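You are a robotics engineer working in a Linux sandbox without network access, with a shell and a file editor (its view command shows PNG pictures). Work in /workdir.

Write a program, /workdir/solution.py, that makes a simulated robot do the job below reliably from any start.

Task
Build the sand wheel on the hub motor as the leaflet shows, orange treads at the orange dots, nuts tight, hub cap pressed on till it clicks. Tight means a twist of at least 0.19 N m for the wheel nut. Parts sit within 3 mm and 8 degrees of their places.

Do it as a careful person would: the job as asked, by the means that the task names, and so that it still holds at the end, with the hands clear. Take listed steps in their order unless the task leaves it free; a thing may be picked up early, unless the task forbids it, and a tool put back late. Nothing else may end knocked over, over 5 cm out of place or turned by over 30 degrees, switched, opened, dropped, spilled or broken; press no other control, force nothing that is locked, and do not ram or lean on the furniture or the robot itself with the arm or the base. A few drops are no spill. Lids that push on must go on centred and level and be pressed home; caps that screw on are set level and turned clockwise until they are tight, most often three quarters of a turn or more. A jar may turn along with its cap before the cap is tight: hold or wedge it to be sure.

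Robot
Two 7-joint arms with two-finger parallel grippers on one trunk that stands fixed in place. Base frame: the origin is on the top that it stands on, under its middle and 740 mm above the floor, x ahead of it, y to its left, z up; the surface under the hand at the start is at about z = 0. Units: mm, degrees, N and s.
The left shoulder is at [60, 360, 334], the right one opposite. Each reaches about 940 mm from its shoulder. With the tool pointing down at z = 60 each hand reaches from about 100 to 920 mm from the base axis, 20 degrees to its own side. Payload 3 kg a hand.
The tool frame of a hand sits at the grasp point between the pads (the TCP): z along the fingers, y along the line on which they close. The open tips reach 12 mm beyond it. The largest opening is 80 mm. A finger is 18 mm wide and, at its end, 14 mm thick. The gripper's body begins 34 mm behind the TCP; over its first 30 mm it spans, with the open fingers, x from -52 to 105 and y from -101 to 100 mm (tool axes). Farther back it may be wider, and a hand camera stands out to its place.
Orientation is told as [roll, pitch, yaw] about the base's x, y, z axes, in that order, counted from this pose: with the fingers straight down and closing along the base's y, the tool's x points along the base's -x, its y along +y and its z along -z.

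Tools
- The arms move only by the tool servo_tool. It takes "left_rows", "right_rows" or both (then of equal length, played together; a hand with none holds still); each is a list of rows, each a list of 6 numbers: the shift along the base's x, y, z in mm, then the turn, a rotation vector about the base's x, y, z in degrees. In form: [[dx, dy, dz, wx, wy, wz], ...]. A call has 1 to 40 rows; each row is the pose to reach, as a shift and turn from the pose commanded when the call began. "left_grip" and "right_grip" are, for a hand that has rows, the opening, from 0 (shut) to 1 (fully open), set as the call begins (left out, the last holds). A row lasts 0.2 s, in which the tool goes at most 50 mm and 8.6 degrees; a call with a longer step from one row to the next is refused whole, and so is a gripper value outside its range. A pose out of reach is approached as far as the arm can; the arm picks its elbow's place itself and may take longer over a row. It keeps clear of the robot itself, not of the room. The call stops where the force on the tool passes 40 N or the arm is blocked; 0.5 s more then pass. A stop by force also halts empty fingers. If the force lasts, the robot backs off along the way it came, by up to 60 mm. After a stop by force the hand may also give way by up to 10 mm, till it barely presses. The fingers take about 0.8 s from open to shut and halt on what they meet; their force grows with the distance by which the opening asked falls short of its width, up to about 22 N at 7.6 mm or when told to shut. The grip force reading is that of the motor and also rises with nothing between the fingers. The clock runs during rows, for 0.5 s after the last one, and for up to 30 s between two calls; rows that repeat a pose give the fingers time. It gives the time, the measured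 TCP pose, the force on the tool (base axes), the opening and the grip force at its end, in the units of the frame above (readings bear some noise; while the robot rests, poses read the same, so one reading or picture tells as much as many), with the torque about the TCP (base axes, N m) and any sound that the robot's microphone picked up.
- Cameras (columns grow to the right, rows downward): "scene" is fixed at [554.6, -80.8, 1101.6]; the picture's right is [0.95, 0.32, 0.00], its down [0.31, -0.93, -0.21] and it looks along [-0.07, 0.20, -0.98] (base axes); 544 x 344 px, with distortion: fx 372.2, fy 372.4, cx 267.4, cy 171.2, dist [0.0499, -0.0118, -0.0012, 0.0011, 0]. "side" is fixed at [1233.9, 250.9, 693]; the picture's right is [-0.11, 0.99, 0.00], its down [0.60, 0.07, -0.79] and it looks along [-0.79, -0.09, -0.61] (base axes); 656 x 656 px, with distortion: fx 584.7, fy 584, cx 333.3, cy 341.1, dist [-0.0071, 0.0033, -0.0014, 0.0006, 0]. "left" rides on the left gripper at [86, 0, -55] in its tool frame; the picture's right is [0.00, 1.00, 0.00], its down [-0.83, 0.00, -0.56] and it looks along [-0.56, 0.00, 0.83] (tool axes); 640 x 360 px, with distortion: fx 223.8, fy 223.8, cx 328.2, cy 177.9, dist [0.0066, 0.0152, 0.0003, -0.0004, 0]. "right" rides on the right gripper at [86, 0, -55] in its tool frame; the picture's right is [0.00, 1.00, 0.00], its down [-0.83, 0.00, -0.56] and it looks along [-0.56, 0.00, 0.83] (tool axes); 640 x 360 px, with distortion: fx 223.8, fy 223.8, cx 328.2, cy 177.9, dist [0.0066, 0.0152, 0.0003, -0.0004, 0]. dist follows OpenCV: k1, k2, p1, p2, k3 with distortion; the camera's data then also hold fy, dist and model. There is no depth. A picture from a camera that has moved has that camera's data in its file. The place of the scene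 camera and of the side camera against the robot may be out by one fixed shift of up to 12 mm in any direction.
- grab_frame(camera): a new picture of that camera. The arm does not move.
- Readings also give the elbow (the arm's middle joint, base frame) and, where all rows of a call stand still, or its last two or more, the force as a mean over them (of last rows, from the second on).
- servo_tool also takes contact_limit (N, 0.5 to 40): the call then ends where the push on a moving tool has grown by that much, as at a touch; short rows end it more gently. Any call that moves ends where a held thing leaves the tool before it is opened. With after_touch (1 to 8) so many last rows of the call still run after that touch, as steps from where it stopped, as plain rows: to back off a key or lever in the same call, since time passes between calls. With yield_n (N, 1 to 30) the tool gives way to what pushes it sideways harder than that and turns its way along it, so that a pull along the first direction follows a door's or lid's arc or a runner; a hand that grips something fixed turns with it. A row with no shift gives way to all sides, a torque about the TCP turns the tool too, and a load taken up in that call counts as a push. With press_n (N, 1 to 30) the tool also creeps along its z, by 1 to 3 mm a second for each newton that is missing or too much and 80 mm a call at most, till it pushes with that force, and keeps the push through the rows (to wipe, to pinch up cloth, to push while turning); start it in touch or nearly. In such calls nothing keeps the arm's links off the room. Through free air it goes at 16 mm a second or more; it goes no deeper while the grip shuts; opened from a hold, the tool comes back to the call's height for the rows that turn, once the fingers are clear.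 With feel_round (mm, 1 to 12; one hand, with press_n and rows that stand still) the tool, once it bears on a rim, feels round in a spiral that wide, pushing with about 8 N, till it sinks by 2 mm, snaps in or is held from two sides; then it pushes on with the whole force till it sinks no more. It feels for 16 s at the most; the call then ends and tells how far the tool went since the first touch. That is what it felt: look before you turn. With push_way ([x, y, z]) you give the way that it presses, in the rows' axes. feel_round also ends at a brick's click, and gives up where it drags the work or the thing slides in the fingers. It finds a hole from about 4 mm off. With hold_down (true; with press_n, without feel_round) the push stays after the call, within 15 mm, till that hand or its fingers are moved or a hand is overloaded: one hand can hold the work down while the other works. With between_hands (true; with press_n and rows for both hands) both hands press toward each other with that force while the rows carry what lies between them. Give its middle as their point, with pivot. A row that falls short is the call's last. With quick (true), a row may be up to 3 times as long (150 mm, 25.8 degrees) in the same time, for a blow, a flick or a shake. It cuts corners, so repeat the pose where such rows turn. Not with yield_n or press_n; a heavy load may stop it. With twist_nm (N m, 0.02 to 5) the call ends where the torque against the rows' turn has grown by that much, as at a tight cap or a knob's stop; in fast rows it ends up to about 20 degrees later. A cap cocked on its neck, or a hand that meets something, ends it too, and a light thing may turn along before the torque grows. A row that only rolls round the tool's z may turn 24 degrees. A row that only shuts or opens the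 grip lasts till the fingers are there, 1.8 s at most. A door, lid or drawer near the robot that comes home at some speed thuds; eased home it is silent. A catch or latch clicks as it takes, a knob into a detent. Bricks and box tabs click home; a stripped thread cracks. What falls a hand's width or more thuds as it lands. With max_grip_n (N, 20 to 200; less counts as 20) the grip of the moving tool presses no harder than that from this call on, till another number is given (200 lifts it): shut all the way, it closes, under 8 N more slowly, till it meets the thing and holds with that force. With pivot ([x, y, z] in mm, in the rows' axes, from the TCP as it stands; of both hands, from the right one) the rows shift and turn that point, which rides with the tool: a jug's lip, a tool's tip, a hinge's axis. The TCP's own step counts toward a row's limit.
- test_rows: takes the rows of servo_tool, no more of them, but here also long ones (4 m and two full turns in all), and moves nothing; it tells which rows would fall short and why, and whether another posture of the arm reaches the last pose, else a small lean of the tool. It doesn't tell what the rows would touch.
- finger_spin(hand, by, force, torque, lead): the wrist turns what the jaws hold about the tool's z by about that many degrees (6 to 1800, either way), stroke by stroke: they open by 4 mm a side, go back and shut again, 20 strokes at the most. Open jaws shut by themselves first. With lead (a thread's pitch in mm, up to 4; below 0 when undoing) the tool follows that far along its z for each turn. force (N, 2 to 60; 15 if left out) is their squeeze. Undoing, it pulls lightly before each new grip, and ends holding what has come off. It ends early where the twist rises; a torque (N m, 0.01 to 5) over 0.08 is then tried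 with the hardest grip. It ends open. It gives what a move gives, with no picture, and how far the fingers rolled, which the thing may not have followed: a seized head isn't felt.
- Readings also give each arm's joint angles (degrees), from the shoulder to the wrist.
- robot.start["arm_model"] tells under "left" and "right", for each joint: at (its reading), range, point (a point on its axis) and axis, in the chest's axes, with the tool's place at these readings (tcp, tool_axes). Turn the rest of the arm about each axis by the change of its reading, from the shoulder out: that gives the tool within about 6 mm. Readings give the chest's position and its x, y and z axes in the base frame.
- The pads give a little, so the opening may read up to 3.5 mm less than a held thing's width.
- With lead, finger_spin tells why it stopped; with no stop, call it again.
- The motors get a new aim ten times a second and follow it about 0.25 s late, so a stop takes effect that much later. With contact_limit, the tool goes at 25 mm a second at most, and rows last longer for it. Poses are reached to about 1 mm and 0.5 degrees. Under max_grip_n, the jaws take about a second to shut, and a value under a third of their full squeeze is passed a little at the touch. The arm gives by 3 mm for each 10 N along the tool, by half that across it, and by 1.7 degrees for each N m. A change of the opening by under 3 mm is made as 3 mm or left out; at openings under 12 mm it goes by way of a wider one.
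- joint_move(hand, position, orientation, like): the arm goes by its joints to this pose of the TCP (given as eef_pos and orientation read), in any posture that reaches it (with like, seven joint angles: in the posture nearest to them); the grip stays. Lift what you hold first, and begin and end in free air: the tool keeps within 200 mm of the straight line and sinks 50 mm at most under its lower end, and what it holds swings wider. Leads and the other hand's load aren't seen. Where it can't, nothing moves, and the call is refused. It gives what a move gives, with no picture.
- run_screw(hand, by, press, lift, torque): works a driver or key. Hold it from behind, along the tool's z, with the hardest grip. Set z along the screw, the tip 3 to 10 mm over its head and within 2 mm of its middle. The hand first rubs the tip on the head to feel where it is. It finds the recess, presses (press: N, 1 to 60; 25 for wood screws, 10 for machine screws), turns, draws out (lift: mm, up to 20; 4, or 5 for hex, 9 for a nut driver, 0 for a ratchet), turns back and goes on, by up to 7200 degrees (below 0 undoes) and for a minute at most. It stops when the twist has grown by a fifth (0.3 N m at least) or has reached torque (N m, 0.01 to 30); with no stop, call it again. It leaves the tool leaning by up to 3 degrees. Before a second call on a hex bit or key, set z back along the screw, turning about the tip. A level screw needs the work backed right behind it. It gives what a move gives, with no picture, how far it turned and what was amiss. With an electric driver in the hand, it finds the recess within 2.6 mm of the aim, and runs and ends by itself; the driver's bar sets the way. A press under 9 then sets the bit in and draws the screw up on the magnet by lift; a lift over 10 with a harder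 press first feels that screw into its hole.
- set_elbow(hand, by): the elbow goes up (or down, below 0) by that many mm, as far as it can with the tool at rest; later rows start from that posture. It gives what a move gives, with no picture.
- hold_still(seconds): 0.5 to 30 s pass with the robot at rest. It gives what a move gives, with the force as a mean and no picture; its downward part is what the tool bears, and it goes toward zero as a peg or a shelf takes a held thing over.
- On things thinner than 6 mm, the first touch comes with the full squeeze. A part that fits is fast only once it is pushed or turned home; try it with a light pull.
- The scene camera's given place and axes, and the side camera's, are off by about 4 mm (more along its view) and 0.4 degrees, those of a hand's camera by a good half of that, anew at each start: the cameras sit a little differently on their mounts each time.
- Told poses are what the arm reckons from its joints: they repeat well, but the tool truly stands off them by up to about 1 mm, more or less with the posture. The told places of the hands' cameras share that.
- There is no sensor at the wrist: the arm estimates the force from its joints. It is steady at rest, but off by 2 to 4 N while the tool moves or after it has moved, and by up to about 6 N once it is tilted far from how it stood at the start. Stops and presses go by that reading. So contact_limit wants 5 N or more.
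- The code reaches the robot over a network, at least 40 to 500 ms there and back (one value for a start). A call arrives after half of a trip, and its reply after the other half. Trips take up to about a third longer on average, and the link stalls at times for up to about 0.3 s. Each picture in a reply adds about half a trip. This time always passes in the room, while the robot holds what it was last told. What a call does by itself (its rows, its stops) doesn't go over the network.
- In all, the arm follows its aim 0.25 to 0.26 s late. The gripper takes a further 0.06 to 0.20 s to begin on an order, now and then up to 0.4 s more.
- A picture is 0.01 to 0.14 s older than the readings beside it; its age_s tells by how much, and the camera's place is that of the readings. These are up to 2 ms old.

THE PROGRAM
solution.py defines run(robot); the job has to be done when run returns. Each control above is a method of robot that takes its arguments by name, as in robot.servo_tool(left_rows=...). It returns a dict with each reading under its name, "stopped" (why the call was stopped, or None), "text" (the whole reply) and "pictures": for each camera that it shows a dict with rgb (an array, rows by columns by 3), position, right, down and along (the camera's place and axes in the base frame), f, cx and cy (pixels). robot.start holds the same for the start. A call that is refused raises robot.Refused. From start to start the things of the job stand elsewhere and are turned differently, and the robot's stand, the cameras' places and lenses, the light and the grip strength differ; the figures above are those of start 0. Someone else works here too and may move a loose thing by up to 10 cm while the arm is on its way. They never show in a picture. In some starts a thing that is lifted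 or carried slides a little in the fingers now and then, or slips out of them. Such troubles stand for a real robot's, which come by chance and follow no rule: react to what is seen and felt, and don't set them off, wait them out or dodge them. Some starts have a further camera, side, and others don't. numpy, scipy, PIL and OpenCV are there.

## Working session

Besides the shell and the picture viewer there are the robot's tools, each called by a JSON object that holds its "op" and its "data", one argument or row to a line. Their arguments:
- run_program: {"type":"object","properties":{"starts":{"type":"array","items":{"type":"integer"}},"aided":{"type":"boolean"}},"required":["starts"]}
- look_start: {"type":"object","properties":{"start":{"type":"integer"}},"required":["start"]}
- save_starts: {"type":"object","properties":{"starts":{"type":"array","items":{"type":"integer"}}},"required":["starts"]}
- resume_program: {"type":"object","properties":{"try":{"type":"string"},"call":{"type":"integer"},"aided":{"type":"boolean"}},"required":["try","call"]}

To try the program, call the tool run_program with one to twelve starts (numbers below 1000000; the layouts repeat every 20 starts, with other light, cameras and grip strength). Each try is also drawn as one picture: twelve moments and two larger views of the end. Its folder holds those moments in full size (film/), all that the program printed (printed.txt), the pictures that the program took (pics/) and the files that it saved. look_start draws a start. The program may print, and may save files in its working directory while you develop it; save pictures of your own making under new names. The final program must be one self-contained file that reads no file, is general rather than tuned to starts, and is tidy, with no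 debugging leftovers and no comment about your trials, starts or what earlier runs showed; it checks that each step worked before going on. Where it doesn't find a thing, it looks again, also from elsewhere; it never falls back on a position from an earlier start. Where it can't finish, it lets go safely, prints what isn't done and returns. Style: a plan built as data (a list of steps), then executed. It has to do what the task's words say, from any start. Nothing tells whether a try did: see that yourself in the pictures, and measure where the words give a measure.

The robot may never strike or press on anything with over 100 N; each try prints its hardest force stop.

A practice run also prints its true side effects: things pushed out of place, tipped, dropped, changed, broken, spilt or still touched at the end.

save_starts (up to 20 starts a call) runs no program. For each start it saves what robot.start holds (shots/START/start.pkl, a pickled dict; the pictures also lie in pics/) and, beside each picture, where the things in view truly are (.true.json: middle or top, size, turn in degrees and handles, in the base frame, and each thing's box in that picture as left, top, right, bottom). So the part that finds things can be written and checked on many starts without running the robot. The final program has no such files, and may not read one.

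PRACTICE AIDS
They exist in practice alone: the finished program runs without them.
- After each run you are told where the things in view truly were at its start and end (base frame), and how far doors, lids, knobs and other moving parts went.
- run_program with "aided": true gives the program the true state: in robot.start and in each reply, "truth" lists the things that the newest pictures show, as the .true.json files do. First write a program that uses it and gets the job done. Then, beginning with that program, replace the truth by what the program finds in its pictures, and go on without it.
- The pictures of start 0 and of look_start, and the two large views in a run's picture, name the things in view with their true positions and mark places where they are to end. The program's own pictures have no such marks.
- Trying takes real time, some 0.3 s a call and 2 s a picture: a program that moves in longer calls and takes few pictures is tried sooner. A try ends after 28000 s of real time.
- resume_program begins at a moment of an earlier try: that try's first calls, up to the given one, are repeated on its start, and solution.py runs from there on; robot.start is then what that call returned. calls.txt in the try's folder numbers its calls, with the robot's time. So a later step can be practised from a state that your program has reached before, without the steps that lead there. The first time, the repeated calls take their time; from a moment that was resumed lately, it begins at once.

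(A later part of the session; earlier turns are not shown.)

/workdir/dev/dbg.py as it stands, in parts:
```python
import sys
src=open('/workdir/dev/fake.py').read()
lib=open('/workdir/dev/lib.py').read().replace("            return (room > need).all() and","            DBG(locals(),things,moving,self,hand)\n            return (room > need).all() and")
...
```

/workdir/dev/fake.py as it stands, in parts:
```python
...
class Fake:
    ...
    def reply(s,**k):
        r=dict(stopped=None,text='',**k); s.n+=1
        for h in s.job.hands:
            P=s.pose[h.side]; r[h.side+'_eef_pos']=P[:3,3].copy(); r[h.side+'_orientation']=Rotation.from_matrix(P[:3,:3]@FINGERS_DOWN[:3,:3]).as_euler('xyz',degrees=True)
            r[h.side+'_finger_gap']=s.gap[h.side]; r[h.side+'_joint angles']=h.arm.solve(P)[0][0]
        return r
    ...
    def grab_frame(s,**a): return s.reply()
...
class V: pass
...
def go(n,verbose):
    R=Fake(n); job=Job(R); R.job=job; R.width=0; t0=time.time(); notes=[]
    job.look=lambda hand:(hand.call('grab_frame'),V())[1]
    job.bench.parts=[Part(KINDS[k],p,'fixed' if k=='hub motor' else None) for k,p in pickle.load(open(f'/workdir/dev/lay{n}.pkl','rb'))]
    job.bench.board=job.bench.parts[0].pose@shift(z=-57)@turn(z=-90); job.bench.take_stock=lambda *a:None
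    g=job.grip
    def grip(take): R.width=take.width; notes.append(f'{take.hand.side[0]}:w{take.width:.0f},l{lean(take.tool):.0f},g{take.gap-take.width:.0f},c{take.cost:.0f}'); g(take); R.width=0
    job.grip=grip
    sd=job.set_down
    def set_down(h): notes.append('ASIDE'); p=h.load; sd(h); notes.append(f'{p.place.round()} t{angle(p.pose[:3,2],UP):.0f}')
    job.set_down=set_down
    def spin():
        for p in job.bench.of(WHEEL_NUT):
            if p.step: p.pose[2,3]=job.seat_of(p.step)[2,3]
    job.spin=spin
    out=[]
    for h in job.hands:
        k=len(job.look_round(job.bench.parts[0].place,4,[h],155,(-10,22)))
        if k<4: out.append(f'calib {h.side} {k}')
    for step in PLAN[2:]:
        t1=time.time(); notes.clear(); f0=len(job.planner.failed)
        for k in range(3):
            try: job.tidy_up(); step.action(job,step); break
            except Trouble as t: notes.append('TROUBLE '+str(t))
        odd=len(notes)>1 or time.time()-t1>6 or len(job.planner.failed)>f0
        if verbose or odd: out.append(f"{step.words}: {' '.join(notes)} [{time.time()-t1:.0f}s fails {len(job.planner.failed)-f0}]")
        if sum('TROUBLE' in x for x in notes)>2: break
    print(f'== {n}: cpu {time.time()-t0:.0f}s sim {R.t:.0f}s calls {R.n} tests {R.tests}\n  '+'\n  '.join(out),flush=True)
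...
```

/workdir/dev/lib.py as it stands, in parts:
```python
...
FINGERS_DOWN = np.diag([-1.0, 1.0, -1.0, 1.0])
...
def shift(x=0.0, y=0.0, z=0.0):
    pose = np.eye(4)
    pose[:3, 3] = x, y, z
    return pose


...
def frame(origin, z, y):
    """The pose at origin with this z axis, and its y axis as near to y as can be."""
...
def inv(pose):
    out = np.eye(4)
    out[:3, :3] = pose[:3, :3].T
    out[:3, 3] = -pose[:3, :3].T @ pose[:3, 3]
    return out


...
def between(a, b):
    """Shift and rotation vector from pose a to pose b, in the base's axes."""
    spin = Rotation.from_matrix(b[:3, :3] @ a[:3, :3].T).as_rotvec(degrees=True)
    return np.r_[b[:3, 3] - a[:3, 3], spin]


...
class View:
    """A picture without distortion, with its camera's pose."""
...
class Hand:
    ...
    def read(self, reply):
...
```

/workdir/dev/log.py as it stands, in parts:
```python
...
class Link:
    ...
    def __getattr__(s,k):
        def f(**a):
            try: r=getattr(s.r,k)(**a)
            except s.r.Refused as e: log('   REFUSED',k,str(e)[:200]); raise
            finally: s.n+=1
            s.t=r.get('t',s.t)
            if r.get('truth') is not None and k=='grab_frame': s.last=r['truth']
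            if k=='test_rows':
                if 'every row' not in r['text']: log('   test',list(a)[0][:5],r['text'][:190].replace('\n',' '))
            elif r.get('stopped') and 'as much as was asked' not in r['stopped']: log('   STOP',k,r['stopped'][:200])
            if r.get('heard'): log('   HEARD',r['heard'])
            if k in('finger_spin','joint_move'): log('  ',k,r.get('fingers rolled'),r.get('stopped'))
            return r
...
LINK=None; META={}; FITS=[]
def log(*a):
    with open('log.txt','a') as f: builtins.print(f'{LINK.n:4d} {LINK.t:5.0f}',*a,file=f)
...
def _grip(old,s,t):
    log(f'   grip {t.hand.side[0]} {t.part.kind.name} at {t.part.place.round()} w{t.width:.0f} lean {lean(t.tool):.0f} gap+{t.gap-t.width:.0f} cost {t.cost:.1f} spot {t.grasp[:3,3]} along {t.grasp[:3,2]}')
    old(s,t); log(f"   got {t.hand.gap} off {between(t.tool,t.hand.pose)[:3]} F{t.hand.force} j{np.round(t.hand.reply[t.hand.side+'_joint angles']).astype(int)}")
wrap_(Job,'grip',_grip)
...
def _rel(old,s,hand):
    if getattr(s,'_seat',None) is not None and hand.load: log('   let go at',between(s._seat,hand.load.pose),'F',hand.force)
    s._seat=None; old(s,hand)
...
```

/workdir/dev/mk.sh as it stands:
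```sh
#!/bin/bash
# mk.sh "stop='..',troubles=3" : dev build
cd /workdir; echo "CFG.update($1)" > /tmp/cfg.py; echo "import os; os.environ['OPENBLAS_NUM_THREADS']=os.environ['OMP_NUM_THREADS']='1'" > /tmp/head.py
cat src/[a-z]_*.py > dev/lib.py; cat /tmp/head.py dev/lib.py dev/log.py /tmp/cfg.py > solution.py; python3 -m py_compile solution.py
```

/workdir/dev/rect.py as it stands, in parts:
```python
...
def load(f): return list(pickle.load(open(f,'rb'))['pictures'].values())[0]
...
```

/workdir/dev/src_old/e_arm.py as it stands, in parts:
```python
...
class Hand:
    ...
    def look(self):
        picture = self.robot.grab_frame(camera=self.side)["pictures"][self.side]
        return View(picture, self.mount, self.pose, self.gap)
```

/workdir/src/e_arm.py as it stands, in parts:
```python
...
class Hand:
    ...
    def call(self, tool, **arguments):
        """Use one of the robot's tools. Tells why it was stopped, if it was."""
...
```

```bash
cd /workdir && ls runs/010_start1 | head -30; python3 -c "
import pickle,numpy as np
exec(open('dev/lib.py').read())
r=pickle.load(open('runs/010_start1/Rs0.pkl','rb'))
print({k:(v if k not in('pictures','truth') else '..') for k,v in r.items()})
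p=r['pictures']['right']; print({k:v for k,v in p.items() if k!='rgb'})
print(inv(r['tool'])@frame(p['position'],p['along'],p['down']))
for n in (0,5,7):
  s=pickle.load(open(f'shots/{n}/start.pkl','rb'))
  for side in ('left','right'):
    p=s['pictures'][side]
    T=shift(*s[side+'_eef_pos']); T[:3,:3]=Rotation.from_euler('xyz',s[side+'_orientation'],degrees=True).as_matrix()@FINGERS_DOWN[:3,:3]
    print(np.round(inv(T)@frame(p['position'],p['along'],p['down']),3)[:3].tolist())
print(s.keys())
"; cat runs/019_start1/log.txt; cat runs/019_start1/calls.txt
```

```text
Lc0.pkl
Lc1.pkl
Lc2.pkl
Ls0.pkl
Ls1.pkl
Ls2.pkl
Ls3.pkl
R0.pkl
Rc0.pkl
Rc1.pkl
Rc2.pkl
Rs0.pkl
Rs1.pkl
Rs2.pkl
Rs3.pkl
Rs4.pkl
calls.txt
film
film.png
pics
printed.txt
solution.py
{'pictures': '..', 'tool': array([[-3.38735857e-01, -9.40880769e-01, -1.18241600e-03,
         6.59800000e+02],
       [-9.40875037e-01,  3.38737920e-01, -3.28428679e-03,
         9.00000000e+01],
       [ 3.49065142e-03,  2.16840434e-19, -9.99993908e-01,
         1.80300000e+02],
       [ 0.00000000e+00,  0.00000000e+00,  0.00000000e+00,
         1.00000000e+00]]), 'gap': 80.1, 'side': 'right', 'truth': '..'}
{'position': array([630.8,   9.4, 235.3]), 'right': array([-0.9404,  0.3403, -0.0015]), 'down': array([0.2814, 0.78  , 0.559 ]), 'along': array([ 0.1914,  0.5251, -0.8292]), 'f': 223.8, 'cx': 328.2, 'cy': 177.9, 'fy': 223.8, 'dist': array([ 0.0066,  0.0152,  0.0003, -0.0004,  0.    ]), 'model': 'radial', 'age_s': 0.048}
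[[-1.69718253e-03 -8.27271496e-01 -5.61799779e-01  8.58498536e+01]
 [ 9.99997400e-01 -5.48440021e-04 -2.21336741e-03 -1.67340721e-02]
 [ 1.52294229e-03 -5.61802075e-01  8.27270276e-01 -5.47006613e+01]
 [ 0.00000000e+00  0.00000000e+00  0.00000000e+00  1.00000000e+00]]
[[-0.001, -0.827, -0.562, 85.201], [1.0, -0.002, 0.0, -0.451], [-0.001, -0.562, 0.827, -54.3]]
[[-0.0, -0.827, -0.562, 85.799], [1.0, -0.002, 0.002, 0.354], [-0.002, -0.562, 0.827, -55.001]]
[[-0.0, -0.828, -0.561, 85.1], [1.0, -0.0, 0.0, -0.2], [-0.001, -0.561, 0.828, -54.3]]
[[0.001, -0.827, -0.561, 85.9], [1.0, 0.0, 0.0, 0.3], [-0.0, -0.561, 0.827, -54.7]]
[[0.002, -0.826, -0.563, 86.0], [1.0, 0.001, 0.002, -0.4], [-0.001, -0.563, 0.826, -54.5]]
[[0.002, -0.826, -0.563, 85.6], [1.0, 0.001, 0.001, 0.0], [-0.001, -0.563, 0.826, -54.7]]
dict_keys(['stopped', 'text', 't', 'left_eef_pos', 'left_orientation', 'left_ft_force', 'left_moment', 'left_finger_gap', 'left_finger_force', 'left_joint angles', 'left_elbow', 'right_eef_pos', 'right_orientation', 'right_ft_force', 'right_moment', 'right_finger_gap', 'right_finger_force', 'right_joint angles', 'right_elbow', 'chest position', 'chest axes', 'pictures', 'arm_model'])
   0     0 find the hub motor [cpu 2 real 0]
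   5     6 Traceback (most recent call last):
  File "solution.py", line 1879, in run
    try: _run(LINK)
         ~~~~^^^^^^
  File "solution.py", line 1770, in run
    step.action(job, step)
    ~~~~~~~~~~~^^^^^^^^^^^
  File "solution.py", line 1730, in <lambda>
    return Step(words, lambda job, _: action(job))
                                      ~~~~~~^^^^^
  File "solution.py", line 1350, in find_motor
    pose, score = find_level(MOTOR, 55, FLANGE_HEIGHT, self.look(hand), range(0, 360, 15))[0]
                                                       ~~~~~~~~~^^^^^^
  File "solution.py", line 1323, in look
    view = hand.look()
  File "solution.py", line 1820, in <lambda>
    old=getattr(cls,name); setattr(cls,name,lambda s,*a,**k:f(old,s,*a,**k))
                                                            ~^^^^^^^^^^^^^^
  File "solution.py", line 1822, in _look
    v=old(s); v.n=LINK.n; p=s.reply['pictures'][s.side]
  File "solution.py", line 869, in look
    self.call("grab_frame", camera=self.side)
    ~~~~~~~~~^^^^^^^^^^^^^^^^^^^^^^^^^^^^^^^^
  File "solution.py", line 804, in call
    self.read(getattr(self.robot, tool)(**arguments))
    ~~~~~~~~~^^^^^^^^^^^^^^^^^^^^^^^^^^^^^^^^^^^^^^^^
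  File "solution.py", line 793, in read
    self.pose = shift(*(reply[side + "_eef_pos"] + self.mount.offset))
                        ~~~~~^^^^^^^^^^^^^^^^^^^
KeyError: 'right_eef_pos'

1 0.2 s test_rows
2 2.2 s servo_tool
3 2.5 s test_rows
4 5.8 s servo_tool
5 5.9 s grab_frame
```

```bash
cd /workdir && python3 -c "
import pickle,numpy as np,glob
exec(open('dev/lib.py').read())
np.set_printoptions(precision=2,suppress=True,linewidth=170)
N=frame([86,0,-55],[-0.5617,0,0.8273],[-0.8273,0,-0.5617])
for st in (1,2):
  s=pickle.load(open(f'shots/{st}/start.pkl','rb'))
  for side in ('left','right'):
    p=s['pictures'][side]
    T=shift(*s[side+'_eef_pos']); T[:3,:3]=Rotation.from_euler('xyz',s[side+'_orientation'],degrees=True).as_matrix()@FINGERS_DOWN[:3,:3]
    print(side,between(N,inv(T)@frame(p['position'],p['along'],p['down'])))
  for f in sorted(glob.glob(f'runs/010_start{st}/*.pkl')):
    r=pickle.load(open(f,'rb')); p=list(r['pictures'].values())[0]
    print(f[-7:],between(N,inv(r['tool'])@frame(p['position'],p['along'],p['down'])))
"; cat dev/t3.py dev/devtools.py
```

```text
left [-0.5   0.5   0.6   0.02 -0.1   0.04]
right [-0.2  -0.4   0.2  -0.02 -0.1   0.09]
Lc0.pkl [-0.38 -0.48  0.55 -0.03  0.02 -0.01]
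Lc1.pkl [ 0.06 -0.1   0.65 -0.09 -0.06  0.11]
Lc2.pkl [-0.21  0.36  0.6  -0.01 -0.08  0.05]
Ls0.pkl [ 0.3   0.39  0.49 -0.13 -0.08  0.01]
Ls1.pkl [ 0.15  0.19  0.73 -0.03 -0.06 -0.03]
Ls2.pkl [-0.11  0.42  0.55 -0.06 -0.07  0.06]
Ls3.pkl [-0.04  0.72  0.68 -0.01 -0.06  0.06]
/R0.pkl [-0.07  0.31  0.18  0.05 -0.04  0.08]
Rc0.pkl [-0.61  0.22  0.    0.03 -0.02  0.1 ]
Rc1.pkl [-0.02 -0.08  0.35  0.06 -0.1   0.03]
Rc2.pkl [-0.56 -0.43  0.25 -0.06 -0.08 -0.01]
Rs0.pkl [-0.15 -0.02  0.3   0.09 -0.01  0.1 ]
Rs1.pkl [-0.02  0.27  0.53 -0.01 -0.08  0.06]
Rs2.pkl [-0.26  0.17  0.05 -0.02  0.01  0.05]
Rs3.pkl [-0.03  0.06  0.26  0.01 -0.07  0.14]
Rs4.pkl [-0.2   0.11  0.4   0.03  0.06  0.02]
left [ 0.1   0.    0.35  0.04  0.01 -0.  ]
right [-0.4   0.05  0.35 -0.01  0.01 -0.  ]
Lc0.pkl [-0.5  -0.23  0.45 -0.01 -0.02 -0.01]
Lc1.pkl [-0.31 -0.41  0.5   0.02 -0.    0.06]
Lc2.pkl [-0.1   0.1   0.55  0.01 -0.03  0.12]
Ls0.pkl [-0.44 -0.69  0.4  -0.02 -0.04  0.05]
Ls1.pkl [-0.35 -0.5   0.53  0.07 -0.04  0.04]
Ls2.pkl [-0.55  0.    0.48  0.06 -0.04  0.04]
Ls3.pkl [-0.76 -0.39  0.52  0.01 -0.04  0.1 ]
/R0.pkl [ 0.   -0.2   0.34 -0.02  0.02  0.08]
Rc0.pkl [-0.12 -0.22 -0.15  0.07 -0.02  0.08]
Rc1.pkl [-0.94 -0.49 -0.05  0.03 -0.01 -0.03]
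Rc2.pkl [-0.58  0.5  -0.    0.01 -0.03  0.02]
Rs0.pkl [-0.35 -0.16  0.35 -0.03 -0.02  0.09]
Rs1.pkl [-0.12 -0.37  0.35 -0.02 -0.02  0.02]
Rs2.pkl [-0.17 -0.47  0.04 -0.03 -0.    0.03]
Rs3.pkl [ 0.11 -0.25  0.32 -0.09  0.01  0.08]
Rs4.pkl [-0.01 -0.36 -0.   -0.1  -0.03  0.04]
def run(robot):
    L,R=Hand(robot,'left'),Hand(robot,'right')
    def v(H,name,*a):
        T=at(*a); rows=H.sweep(H.aim,T)
        r=robot.test_rows(**{H.side+'_rows':[between(H.aim,x).tolist() for x in rows[:40]]})['text']
        if 'every row' not in r: print(name,a,r[:150]); return
        H.go(T); keep(H,name)
    L.go(at(430,380,330))
    v(R,'R0',450,-30,300,90,20)
    tr={t['name']:t for t in pickle.load(open('R0.pkl','rb'))['truth']}
    x,y,_=tr['slotted rim']['centre']
    for i,yaw in enumerate((120,20,-80)): v(R,f'Rc{i}',x-10,y,130,yaw,0)
    R.go(at(x-10,y,180,0))
    for i,a in enumerate([(660,90,180,70,0),(540,110,180,90,10),(400,120,180,90,10),(270,110,180,110,10),(170,70,170,110,0)]): v(R,f'Rs{i}',*a)
    R.go(at(300,0,250,60),at(430,-300,380,30))
    for i,a in enumerate([(790,180,180,-90,10),(680,180,180,-90,15),(560,170,180,-90,15),(420,170,180,-90,15),(290,180,180,-170,20)]): v(L,f'Ls{i}',*a)
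    x,y,_=tr['outer rim']['centre']
    L.go(at(300,80,200,-140))
    for i,yaw in enumerate((-200,-100,0)): v(L,f'Lc{i}',x+45,y+10,130,yaw,0)

import pickle, time, os
np.set_printoptions(precision=2,suppress=True,linewidth=170)
def keep(hand,name):
    r=hand.robot.grab_frame(camera=hand.side)
    pickle.dump(dict(pictures=r['pictures'],tool=hand.pose,gap=hand.gap,side=hand.side,truth=r.get('truth'),error=hand.mount.error),open(name+'.pkl','wb'))
    v=View(r['pictures'][hand.side],hand.mount,hand.pose,hand.gap); v.truth=r.get('truth'); return v
def at(x,y,z,yaw=0,pitch=0): return shift(x,y,z)@turn(z=yaw)@turn(y=pitch)@FINGERS_DOWN
def P(T): return f'{T[:3,3].round(2)} yaw {heading(T[:3,0]):.2f} lean {np.degrees(T[:2,2]).round(2)}'
class Count:
    def __init__(s,robot): s.r=robot; s.start=robot.start; s.n=0; s.Refused=robot.Refused
    def __getattr__(s,k):
        def f(**a):
            s.n+=1; return getattr(s.r,k)(**a)
        return f
```

```bash
cd /workdir && python3 - <<'E'
import re
s=open('src/e_arm.py').read()
s=s.replace('''        self.call("grab_frame", camera=self.side)
        return View(self.reply["pictures"][self.side], self.mount, self.pose, self.gap)''','''        picture = self.robot.grab_frame(camera=self.side)["pictures"][self.side]
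        return View(picture, self.mount, self.pose, self.gap)''')
open('src/e_arm.py','w').write(s)
s=open('dev/log.py').read()
s=s.replace("if r.get('truth') is not None and k=='grab_frame': s.last=r['truth']","if k=='grab_frame': s.last=r.get('truth'); s.pics=r['pictures']")
s=s.replace("p=s.reply['pictures'][s.side]","p=LINK.pics[s.side]")
s=s.replace("F{t.hand.force}","F{t.hand.reply[t.hand.side+'_ft_force']}").replace("'F',hand.force","'F',hand.reply[hand.side+'_ft_force']")
open('dev/log.py','w').write(s)
s=open('dev/fake.py').read()
s=s.replace("job.look=lambda hand:(hand.call('grab_frame'),V())[1]","job.look=lambda hand:V()")
open('dev/fake.py','w').write(s)
E
grep -n "force" src/*.py | head; bash dev/mk.sh "stop='black tread in slot 2',troubles=3"
```

```text
src/h_job.py:408:        for force in (18, 30, 30):
src/h_job.py:410:            hand.play([hand.aim] * 8, press_n=force)
src/h_job.py:413:            if force > 18 and any("snap" in either.heard or "click" in either.heard for either in self.hands):
```

{"op": "run_program", "data": {
  "starts": [1,3,16],
  "aided": true
}}

```text
start 1: the program ran to its end; ended at 266 s after 178 calls; force stops 0; side effects: none; picture: runs/020_start1/film.png
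truly, at the start (base frame, mm): slotted rim middle [699.0, -35.0, 25.0], turned -81.0 degrees; orange tread middle [687.0, 89.0, 41.0], turned 90.0 degrees; black tread middle [770.0, 89.0, 41.0], turned 90.0 degrees; black tread middle [604.0, 89.0, 41.0], turned 90.0 degrees; orange tread middle [570.0, 239.0, 14.0], turned -14.0 degrees; black tread middle [776.0, 241.0, 14.0], turned -99.0 degrees; black tread middle [721.0, 206.0, 18.0], turned -114.0 degrees; orange tread middle [213.0, 89.0, 41.0], turned 90.0 degrees; black tread middle [296.0, 89.0, 41.0], turned 90.0 degrees; black tread middle [130.0, 89.0, 41.0], turned 90.0 degrees; outer rim middle [188.0, -38.0, 23.0], turned 165.0 degrees; wheel nut middle [278.0, 203.0, 12.0], turned 50.0 degrees; wheel nut middle [230.0, 130.0, 23.0], turned -92.0 degrees; wheel nut middle [208.0, 221.0, 12.0], turned 131.0 degrees; hub cap middle [53.0, 194.0, 12.0], turned -111.0 degrees; wheel leaflet middle [412.0, -258.0, 133.0], turned -175.0 degrees
truly, at the end (base frame, mm): slotted rim middle [450.0, 10.0, 71.0], turned -60.0 degrees; orange tread middle [449.0, 85.0, 86.0], turned 90.0 degrees; black tread middle [770.0, 89.0, 41.0], turned 90.0 degrees; black tread middle [604.0, 89.0, 41.0], turned 90.0 degrees; orange tread middle [514.0, -27.0, 86.0], turned -30.0 degrees; black tread middle [776.0, 241.0, 14.0], turned -99.0 degrees; black tread middle [721.0, 206.0, 18.0], turned -114.0 degrees; orange tread middle [386.0, -27.0, 86.0], turned -150.0 degrees; black tread middle [296.0, 89.0, 41.0], turned 90.0 degrees; black tread middle [130.0, 89.0, 41.0], turned 90.0 degrees; outer rim middle [188.0, -38.0, 23.0], turned 165.0 degrees; wheel nut middle [278.0, 203.0, 12.0], turned 50.0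 degrees; wheel nut middle [230.0, 130.0, 23.0], turned -92.0 degrees; wheel nut middle [208.0, 221.0, 12.0], turned 131.0 degrees; hub cap middle [53.0, 194.0, 12.0], turned -111.0 degrees; hub motor middle [450.0, 10.0, 71.0], turned 180.0 degrees
done 8/28 troubles 0 cpu 65 real 309 MB 194

start 3: the program ran to its end; ended at 330 s after 236 calls; force stops 0; side effects: none; picture: runs/020_start3/film.png
truly, at the start (base frame, mm): slotted rim middle [712.0, -38.0, 25.0], turned -160.0 degrees; orange tread middle [687.0, 89.0, 41.0], turned 90.0 degrees; black tread middle [770.0, 89.0, 41.0], turned 90.0 degrees; black tread middle [556.0, 39.0, 40.0], turned -177.0 degrees; orange tread middle [599.0, 212.0, 29.0], turned 114.0 degrees; black tread middle [866.0, 189.0, 15.0], turned 99.0 degrees; black tread middle [655.0, 225.0, 14.0], turned -124.0 degrees; orange tread middle [213.0, 89.0, 41.0], turned 90.0 degrees; black tread middle [322.0, 43.0, 40.0], turned 19.0 degrees; black tread middle [130.0, 89.0, 41.0], turned 90.0 degrees; outer rim middle [188.0, -38.0, 23.0], turned 165.0 degrees; wheel nut middle [302.0, 181.0, 23.0], turned -135.0 degrees; wheel nut middle [277.0, 128.0, 23.0], turned 157.0 degrees; wheel nut middle [218.0, 252.0, 12.0], turned 61.0 degrees; hub cap middle [138.0, 247.0, 12.0], turned -103.0 degrees; hub motor middle [450.0, 10.0, 71.0], turned 180.0 degrees
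truly, at the end (base frame, mm): slotted rim middle [450.0, 10.0, 71.0], turned -60.0 degrees; orange tread middle [450.0, 85.0, 86.0], turned 90.0 degrees; black tread middle [770.0, 89.0, 41.0], turned 90.0 degrees; black tread middle [557.0, 249.0, 14.0], turned -10.0 degrees; orange tread middle [386.0, -27.0, 86.0], turned -149.0 degrees; black tread middle [866.0, 189.0, 15.0], turned 99.0 degrees; black tread middle [655.0, 225.0, 14.0], turned -124.0 degrees; orange tread middle [515.0, -27.0, 86.0], turned -30.0 degrees; black tread middle [322.0, 43.0, 40.0], turned 19.0 degrees; black tread middle [130.0, 89.0, 41.0], turned 90.0 degrees; outer rim middle [188.0, -38.0, 23.0], turned 165.0 degrees; wheel nut middle [302.0, 181.0, 23.0], turned -135.0 degrees; wheel nut middle [277.0, 128.0, 23.0], turned 157.0 degrees; wheel nut middle [218.0, 252.0, 12.0], turned 61.0 degrees; hub cap middle [138.0, 247.0, 12.0], turned -103.0 degrees; hub motor middle [450.0, 10.0, 71.0], turned -180.0 degrees
done 8/28 troubles 1 cpu 75 real 371 MB 191

start 16: the program ran to its end; ended at 429 s after 242 calls; force stops 0; side effects: none; picture: runs/020_start16/film.png
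truly, at the start (base frame, mm): slotted rim middle [762.0, -38.0, 25.0], turned -160.0 degrees; orange tread middle [740.0, 131.0, 34.0], turned -92.0 degrees; black tread middle [820.0, 89.0, 41.0], turned 90.0 degrees; black tread middle [654.0, 89.0, 41.0], turned 90.0 degrees; orange tread middle [680.0, 254.0, 14.0], turned -150.0 degrees; black tread middle [800.0, 248.0, 14.0], turned -100.0 degrees; black tread middle [738.0, 189.0, 23.0], turned -133.0 degrees; orange tread middle [263.0, 89.0, 41.0], turned 90.0 degrees; black tread middle [346.0, 89.0, 41.0], turned 90.0 degrees; black tread middle [180.0, 89.0, 41.0], turned 90.0 degrees; outer rim middle [238.0, -38.0, 23.0], turned 165.0 degrees; wheel nut middle [349.0, 163.0, 23.0], turned 172.0 degrees; wheel nut middle [318.0, 238.0, 12.0], turned 11.0 degrees; wheel nut middle [270.0, 223.0, 12.0], turned -65.0 degrees; hub cap middle [169.0, 212.0, 12.0], turned -172.0 degrees; wheel leaflet middle [501.0, -264.0, 133.0], turned 177.0 degrees
truly, at the end (base frame, mm): slotted rim middle [500.0, 9.0, 71.0], turned 60.0 degrees; orange tread middle [496.0, 74.0, 94.0], turned -69.0 degrees; black tread middle [820.0, 89.0, 41.0], turned 90.0 degrees; black tread middle [654.0, 89.0, 41.0], turned 90.0 degrees; orange tread middle [680.0, 254.0, 14.0], turned -150.0 degrees; black tread middle [800.0, 248.0, 14.0], turned -100.0 degrees; black tread middle [738.0, 190.0, 23.0], turned -132.0 degrees; orange tread middle [564.0, -28.0, 86.0], turned -30.0 degrees; black tread middle [346.0, 89.0, 41.0], turned 90.0 degrees; black tread middle [180.0, 89.0, 41.0], turned 90.0 degrees; outer rim middle [238.0, -38.0, 23.0], turned 165.0 degrees; wheel nut middle [349.0, 163.0, 23.0], turned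 172.0 degrees; wheel nut middle [318.0, 238.0, 12.0], turned 11.0 degrees; wheel nut middle [270.0, 223.0, 12.0], turned -65.0 degrees; hub cap middle [169.0, 212.0, 12.0], turned -172.0 degrees; hub motor middle [500.0, 10.0, 71.0], turned -180.0 degrees
done 6/28 troubles 3 cpu 91 real 464 MB 189
```

```bash
cd /workdir && cut -c1-210 runs/020_start1/log.txt
```

```text
   0     0 find the hub motor [cpu 1 real 0]
   5     6 calibrate the hand cameras [cpu 2 real 6]
  17    23    test left_ left hand would fall short: row 23, 24, 25, 26, 27, 28, 29, 30, 31 (row 23: the arm would meet the robot's body; short by 1.0 mm and 83.0 degrees; another posture of the arm reaches the
  18    23    test left_ left hand would fall short: row 23, 24, 25, 26, 27, 28, 29, 30, 31 (row 23: the arm would meet the robot's body; short by 1.0 mm and 83.0 degrees; another posture of the arm reaches the
  19    23    test left_ left hand would fall short: row 26, 27, 28, 29, 30, 31, 32, 33, 34, 35, 36, 37 (row 26: the arm would meet the robot's body; short by 0.0 mm and 86.0 degrees; another posture of the arm
  25    32    test right right hand would fall short: row 24, 25, 26, 27, 28 (row 24: joint 2, 7 at its end (1 is at the shoulder); short by 4.0 mm and 41.0 degrees; another posture of the arm reaches the last 
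  26    32    test right right hand would fall short: row 24, 25, 26, 27, 28 (row 24: joint 2, 7 at its end (1 is at the shoulder); short by 4.0 mm and 41.0 degrees; another posture of the arm reaches the last 
  27    32    test right right hand would fall short: row 25, 26, 27, 28, 29, 30, 31 (row 25: joint 2, 7 at its end (1 is at the shoulder); short by 3.0 mm and 35.0 degrees; another posture of the arm reaches t
  28    32    test right right hand would fall short: row 24, 25, 26, 27, 28, 29, 30, 31 (row 24: joint 2, 7 at its end (1 is at the shoulder); short by 3.0 mm and 33.0 degrees; another posture of the arm reach
  29    32    test right right hand would fall short: row 24, 25, 26, 27, 28, 29, 30, 31 (row 24: joint 2, 7 at its end (1 is at the shoulder); short by 3.0 mm and 33.0 degrees; another posture of the arm reach
  30    32    test right right hand would fall short: row 24, 25, 26, 27, 28, 29, 33, 34 (row 24: joint 2, 7 at its end (1 is at the shoulder); short by 3.0 mm and 31.0 degrees; another posture of the arm reach
  39    44 look for the parts [cpu 5 real 44]
  39    44    mounts [0.86, 1.66, 3.28, -0.1, 0.13, -0.01] [-0.3, -0.43, 0.15, 0.0, -0.1, -0.1] [-0.1 -0.6  0.2] terr [ 0.3 -0.   0.2] tilt 0/0 -0.1
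  80    85    stock 13 views [42, 45, 48, 51, 54, 57, 60, 65, 68, 71, 74, 77, 80] 46s missing {}
  80    85       slotted rim [699. -35.  19.] terr [ 0.2 -0.3 -0.5] tilt 0/0
  80    85       outer rim [189. -38.  21.] terr [ 0.6  0.3 -0.4] tilt 0/0
  80    85       orange tread [569. 243.  11.] terr [0.6 0.1 0.2] tilt 90/90
  80    85       orange tread [687.  86.  45.] terr [ 0.4  0.2 -0.1] tilt 0/0
  80    85       orange tread [214.  86.  45.] terr [0.6 0.4 0.5] tilt 0/0
  80    85       hub cap [ 54. 194.  11.] terr [ 1.  -0.  -0.9] tilt 0/0
  80    85       black tread [725. 208.  19.] terr [ 0.1  0.  -1. ] tilt 105/105
  80    85       black tread [777. 245.  11.] terr [0.4 0.1 0.1] tilt 90/90
  80    85       black tread [770.  86.  45.] terr [ 0.5  0.2 -0.1] tilt 0/0
  80    85       black tread [130.  86.  45.] terr [0.4 0.5 0.2] tilt 0/0
  80    85       black tread [604.  86.  45.] terr [0.3 0.2 0.2] tilt 0/0
  80    85       black tread [296.  86.  45.] terr [0.4 0.2 0.6] tilt 0/0
  80    85       wheel nut [231. 130.  24.] terr [ 0.6 -0.2  0.6] tilt 0/0
  80    85       wheel nut [209. 221.  12.] terr [ 0.8 -0.1  0.3] tilt 0/0
  80    85       wheel nut [279. 203.  12.] terr [ 0.7 -0.2 -0.4] tilt 0/0
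  80    85 make room round the motor [cpu 52 real 131]
  80    85 put the slotted rim on the studs [cpu 54 real 134]
  83   120    see l  slotted rim 0.71 n1 d[ 0.4  0.3 -0.4 -0.4  0.   0. ] terr [ 0.7  0.1 -0.8] tilt 0/0
  83   120    grip l slotted rim at [700. -35.  18.] w40 lean 0 gap+14 cost 1.1 spot [ 0.  0. 22.] along [ 0.  0. -1.]
  86   126    got 39.5 off [-0.6 -0.7  0. ] F[-0.3, 0.0, 0.1] j[ 37  60  -7  70   8  51 -83]
  89   129    see lH slotted rim 0.56 n1 d[-0.5 -0.3  0.1 -0.5 -0.  -0. ] terr [ 0.6  0.4 -0.7] tilt 0/0
  92   132    see lH slotted rim 0.52 n1 d[-0.1 -0.  -0.1  0.1  0.1  0. ] terr [ 0.5 -0.4  0. ] tilt 0/0
  92   132    anchor [0. 0. 0. 0. 0. 0.]
  95   136    see lH slotted rim 0.51 n1 d[ 0.3  0.1  0.   0.   0.1 -0. ] terr [ 0.5  0.4 -1.1] tilt 0/0
  95   136    anchor [0. 0. 0. 0. 0. 0.]
  97   142    let go at [ 0.2 -0.7  4.4 -0.1  0.1  0. ] F [-0.8, 0.4, -1.1]
 100   146    see l  slotted rim 0.65 n1 d[ 0.5 -0.7 -1.  -0.4 -0.1 -0. ] terr [ 0.8  0.4 -0.8] tilt 0/0
 100   146 put an orange tread in slot 1 [cpu 55 real 181]
 105   157    see r  orange tread 0.60 n1 d[-0.  -0.9  1.9  0.4 -0.1 -0.4] terr [ 0.4 -0.8  1.8] tilt 0/0
 105   157    grip r orange tread at [687.  85.  47.] w52 lean 0 gap+14 cost 4.6 spot [ 4.6  0.  17. ] along [ 0.  0. -1.]
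 108   164    got 52.1 off [-0.5  0.3  0.3] F[0.0, 0.2, -0.8] j[ 26  63  16  62 -17  58 -47]
 111   167    see rH orange tread 0.49 n1 d[-0.5  1.  -1.3 -0.4 -0.1  0.1] terr [ 0.5 -0.  -0. ] tilt 0/0
 114   170    see rH orange tread 0.55 n1 d[-0.2 -0.4  0.2 -0.6 -0.1  0.1] terr [ 0.6 -0.3  0.7] tilt 1/0
 114   170    anchor [-0.3  0.   0.5  0.1  0.1 -0. ]
 117   174    see rH orange tread 0.53 n1 d[ 0.6  0.   0.2  0.6  0.2 -0. ] terr [ 0.1 -0.1  0.6] tilt 0/1
 117   174    anchor [-0.3 -0.1  0.5  0.1  0.1 -0. ]
 120   179    let go at [-0.2  0.7  1.6 -0.1  0.2  0.2] F [-0.7, -0.3, 1.8]
 123   183    see r  orange tread 0.60 n1 d[-0.5  1.1  1.3  0.1  0.2  0.3] terr [0.1 0.1 0.3] tilt 0/0
 123   183 put an orange tread in slot 4 [cpu 59 real 221]
 126   187    see r  orange tread 0.63 n1 d[ 0.1 -0.  -0.1 -0.3  0.4  0.2] terr [0.6 0.3 0.3] tilt 0/0
 126   187    grip r orange tread at [214.  86.  45.] w52 lean 0 gap+14 cost 4.2 spot [ 4.6  0.  17. ] along [ 0.  0. -1.]
 129   194    got 52.1 off [ 0.3  0.  -0.2] F[1.6, -1.4, 0.3] j[ 44  22  24 140 -24  22  -2]
 132   196    see rH orange tread 0.51 n1 d[ 0.1  0.2  0.5 -0.7  0.4 -0.3] terr [0.5 0.2 0.3] tilt 1/0
 135   201    see rH orange tread 0.52 n1 d[ 0.2  0.5  0.  -0.3  0.2  0.5] terr [0.9 0.6 0. ] tilt 1/1
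 135   201    anchor [-0.1  1.2 -0.2  0.1  0.   0.1]
 138   206    see rH orange tread 0.52 n1 d[-0.1 -0.1  0.   0.5  0.1 -1.1] terr [0.  0.5 0.7] tilt 0/0
 138   206    anchor [-0.2  1.2 -0.1  0.2  0.   0.1]
 141   211    let go at [ 0.2  0.3  1.7  0.2 -0.2  0.2] F [1.8, -0.3, 1.4]
 144   214    see r  orange tread 0.59 n1 d[ 0.5  0.3  2.6 -0.4  0.7  0.8] terr [0.4 0.7 1.9] tilt 1/0
 144   214 put an orange tread in slot 7 [cpu 62 real 258]
 147   220    see r  orange tread 0.59 n1 d[ 0.  -0.1  0.9 -0.  -0.   0. ] terr [ 0.6 -0.   1.1] tilt 90/90
 147   220    grip r orange tread at [569. 242.  12.] w52 lean 0 gap+14 cost 3.4 spot [  7.6  -0.  -14. ] along [-1.  0.  0.]
 150   226    got 50.4 off [ 0.1 -0.1 -0.1] F[1.6, -0.1, 0.0] j[ 44  71  10  52 -11  58 -63]
 153   229    see rH orange tread 0.50 n1 d[-0.1  0.5 -0.3 -0.5  0.1  0.1] terr [0.8 0.6 0.6] tilt 90/90
 153   229    HAND_OVER
 156   232    see rH orange tread 0.40 n1 d[-0.3  0.   0.2 -0.   0.1  0. ] terr [ 0.4 -0.4 -0.1] tilt 45/45
 159   236    see l  orange tread 0.59 n1 d[-0.5  1.8  0.   0.4 -0.2  0.1] terr [-0.1  0.4  0.9] tilt 45/45
 159   236    grip l orange tread at [640. 121. 215.] w52 lean 45 gap+14 cost 0.0 spot [ 4.6  0.  17. ] along [ 0.  0. -1.]
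 162   243    got 52.1 off [-0.2 -1.   0.5] F[1.8, -1.5, -1.6] j[  40   21  -30  114   68   60 -121]
 167   250    see lH orange tread 0.45 n1 d[-0.4 -0.3 -0.5  0.4 -0.1 -0.1] terr [0.5 0.1 0.3] tilt 45/45
 170   254    see lH orange tread 0.56 n1 d[ 0.5  0.4  0.1 -1.1 -1.2 -0.3] terr [0.5 0.  0.3] tilt 2/1
 170   254    anchor [-0.3  1.1 -0.1  0.1 -0.   0.1]
 173   258    see lH orange tread 0.55 n1 d[ 0.1  0.3  0.2  0.1  0.  -0.1] terr [0.5 0.4 0.6] tilt 0/1
 173   258    anchor [-0.5  0.9 -0.1  0.2 -0.1  0.2]
 175   262    let go at [-0.2 -0.6  1.2  0.1  0.1 -0.1] F [-2.3, 0.0, 5.5]
 178   266    see l  orange tread 0.61 n1 d[-0.4 -0.9  1.1  0.3  0.2  0.2] terr [ 0.4 -0.9  0.4] tilt 0/0
 178   266 put a black tread in slot 2 [cpu 65 real 309]
```

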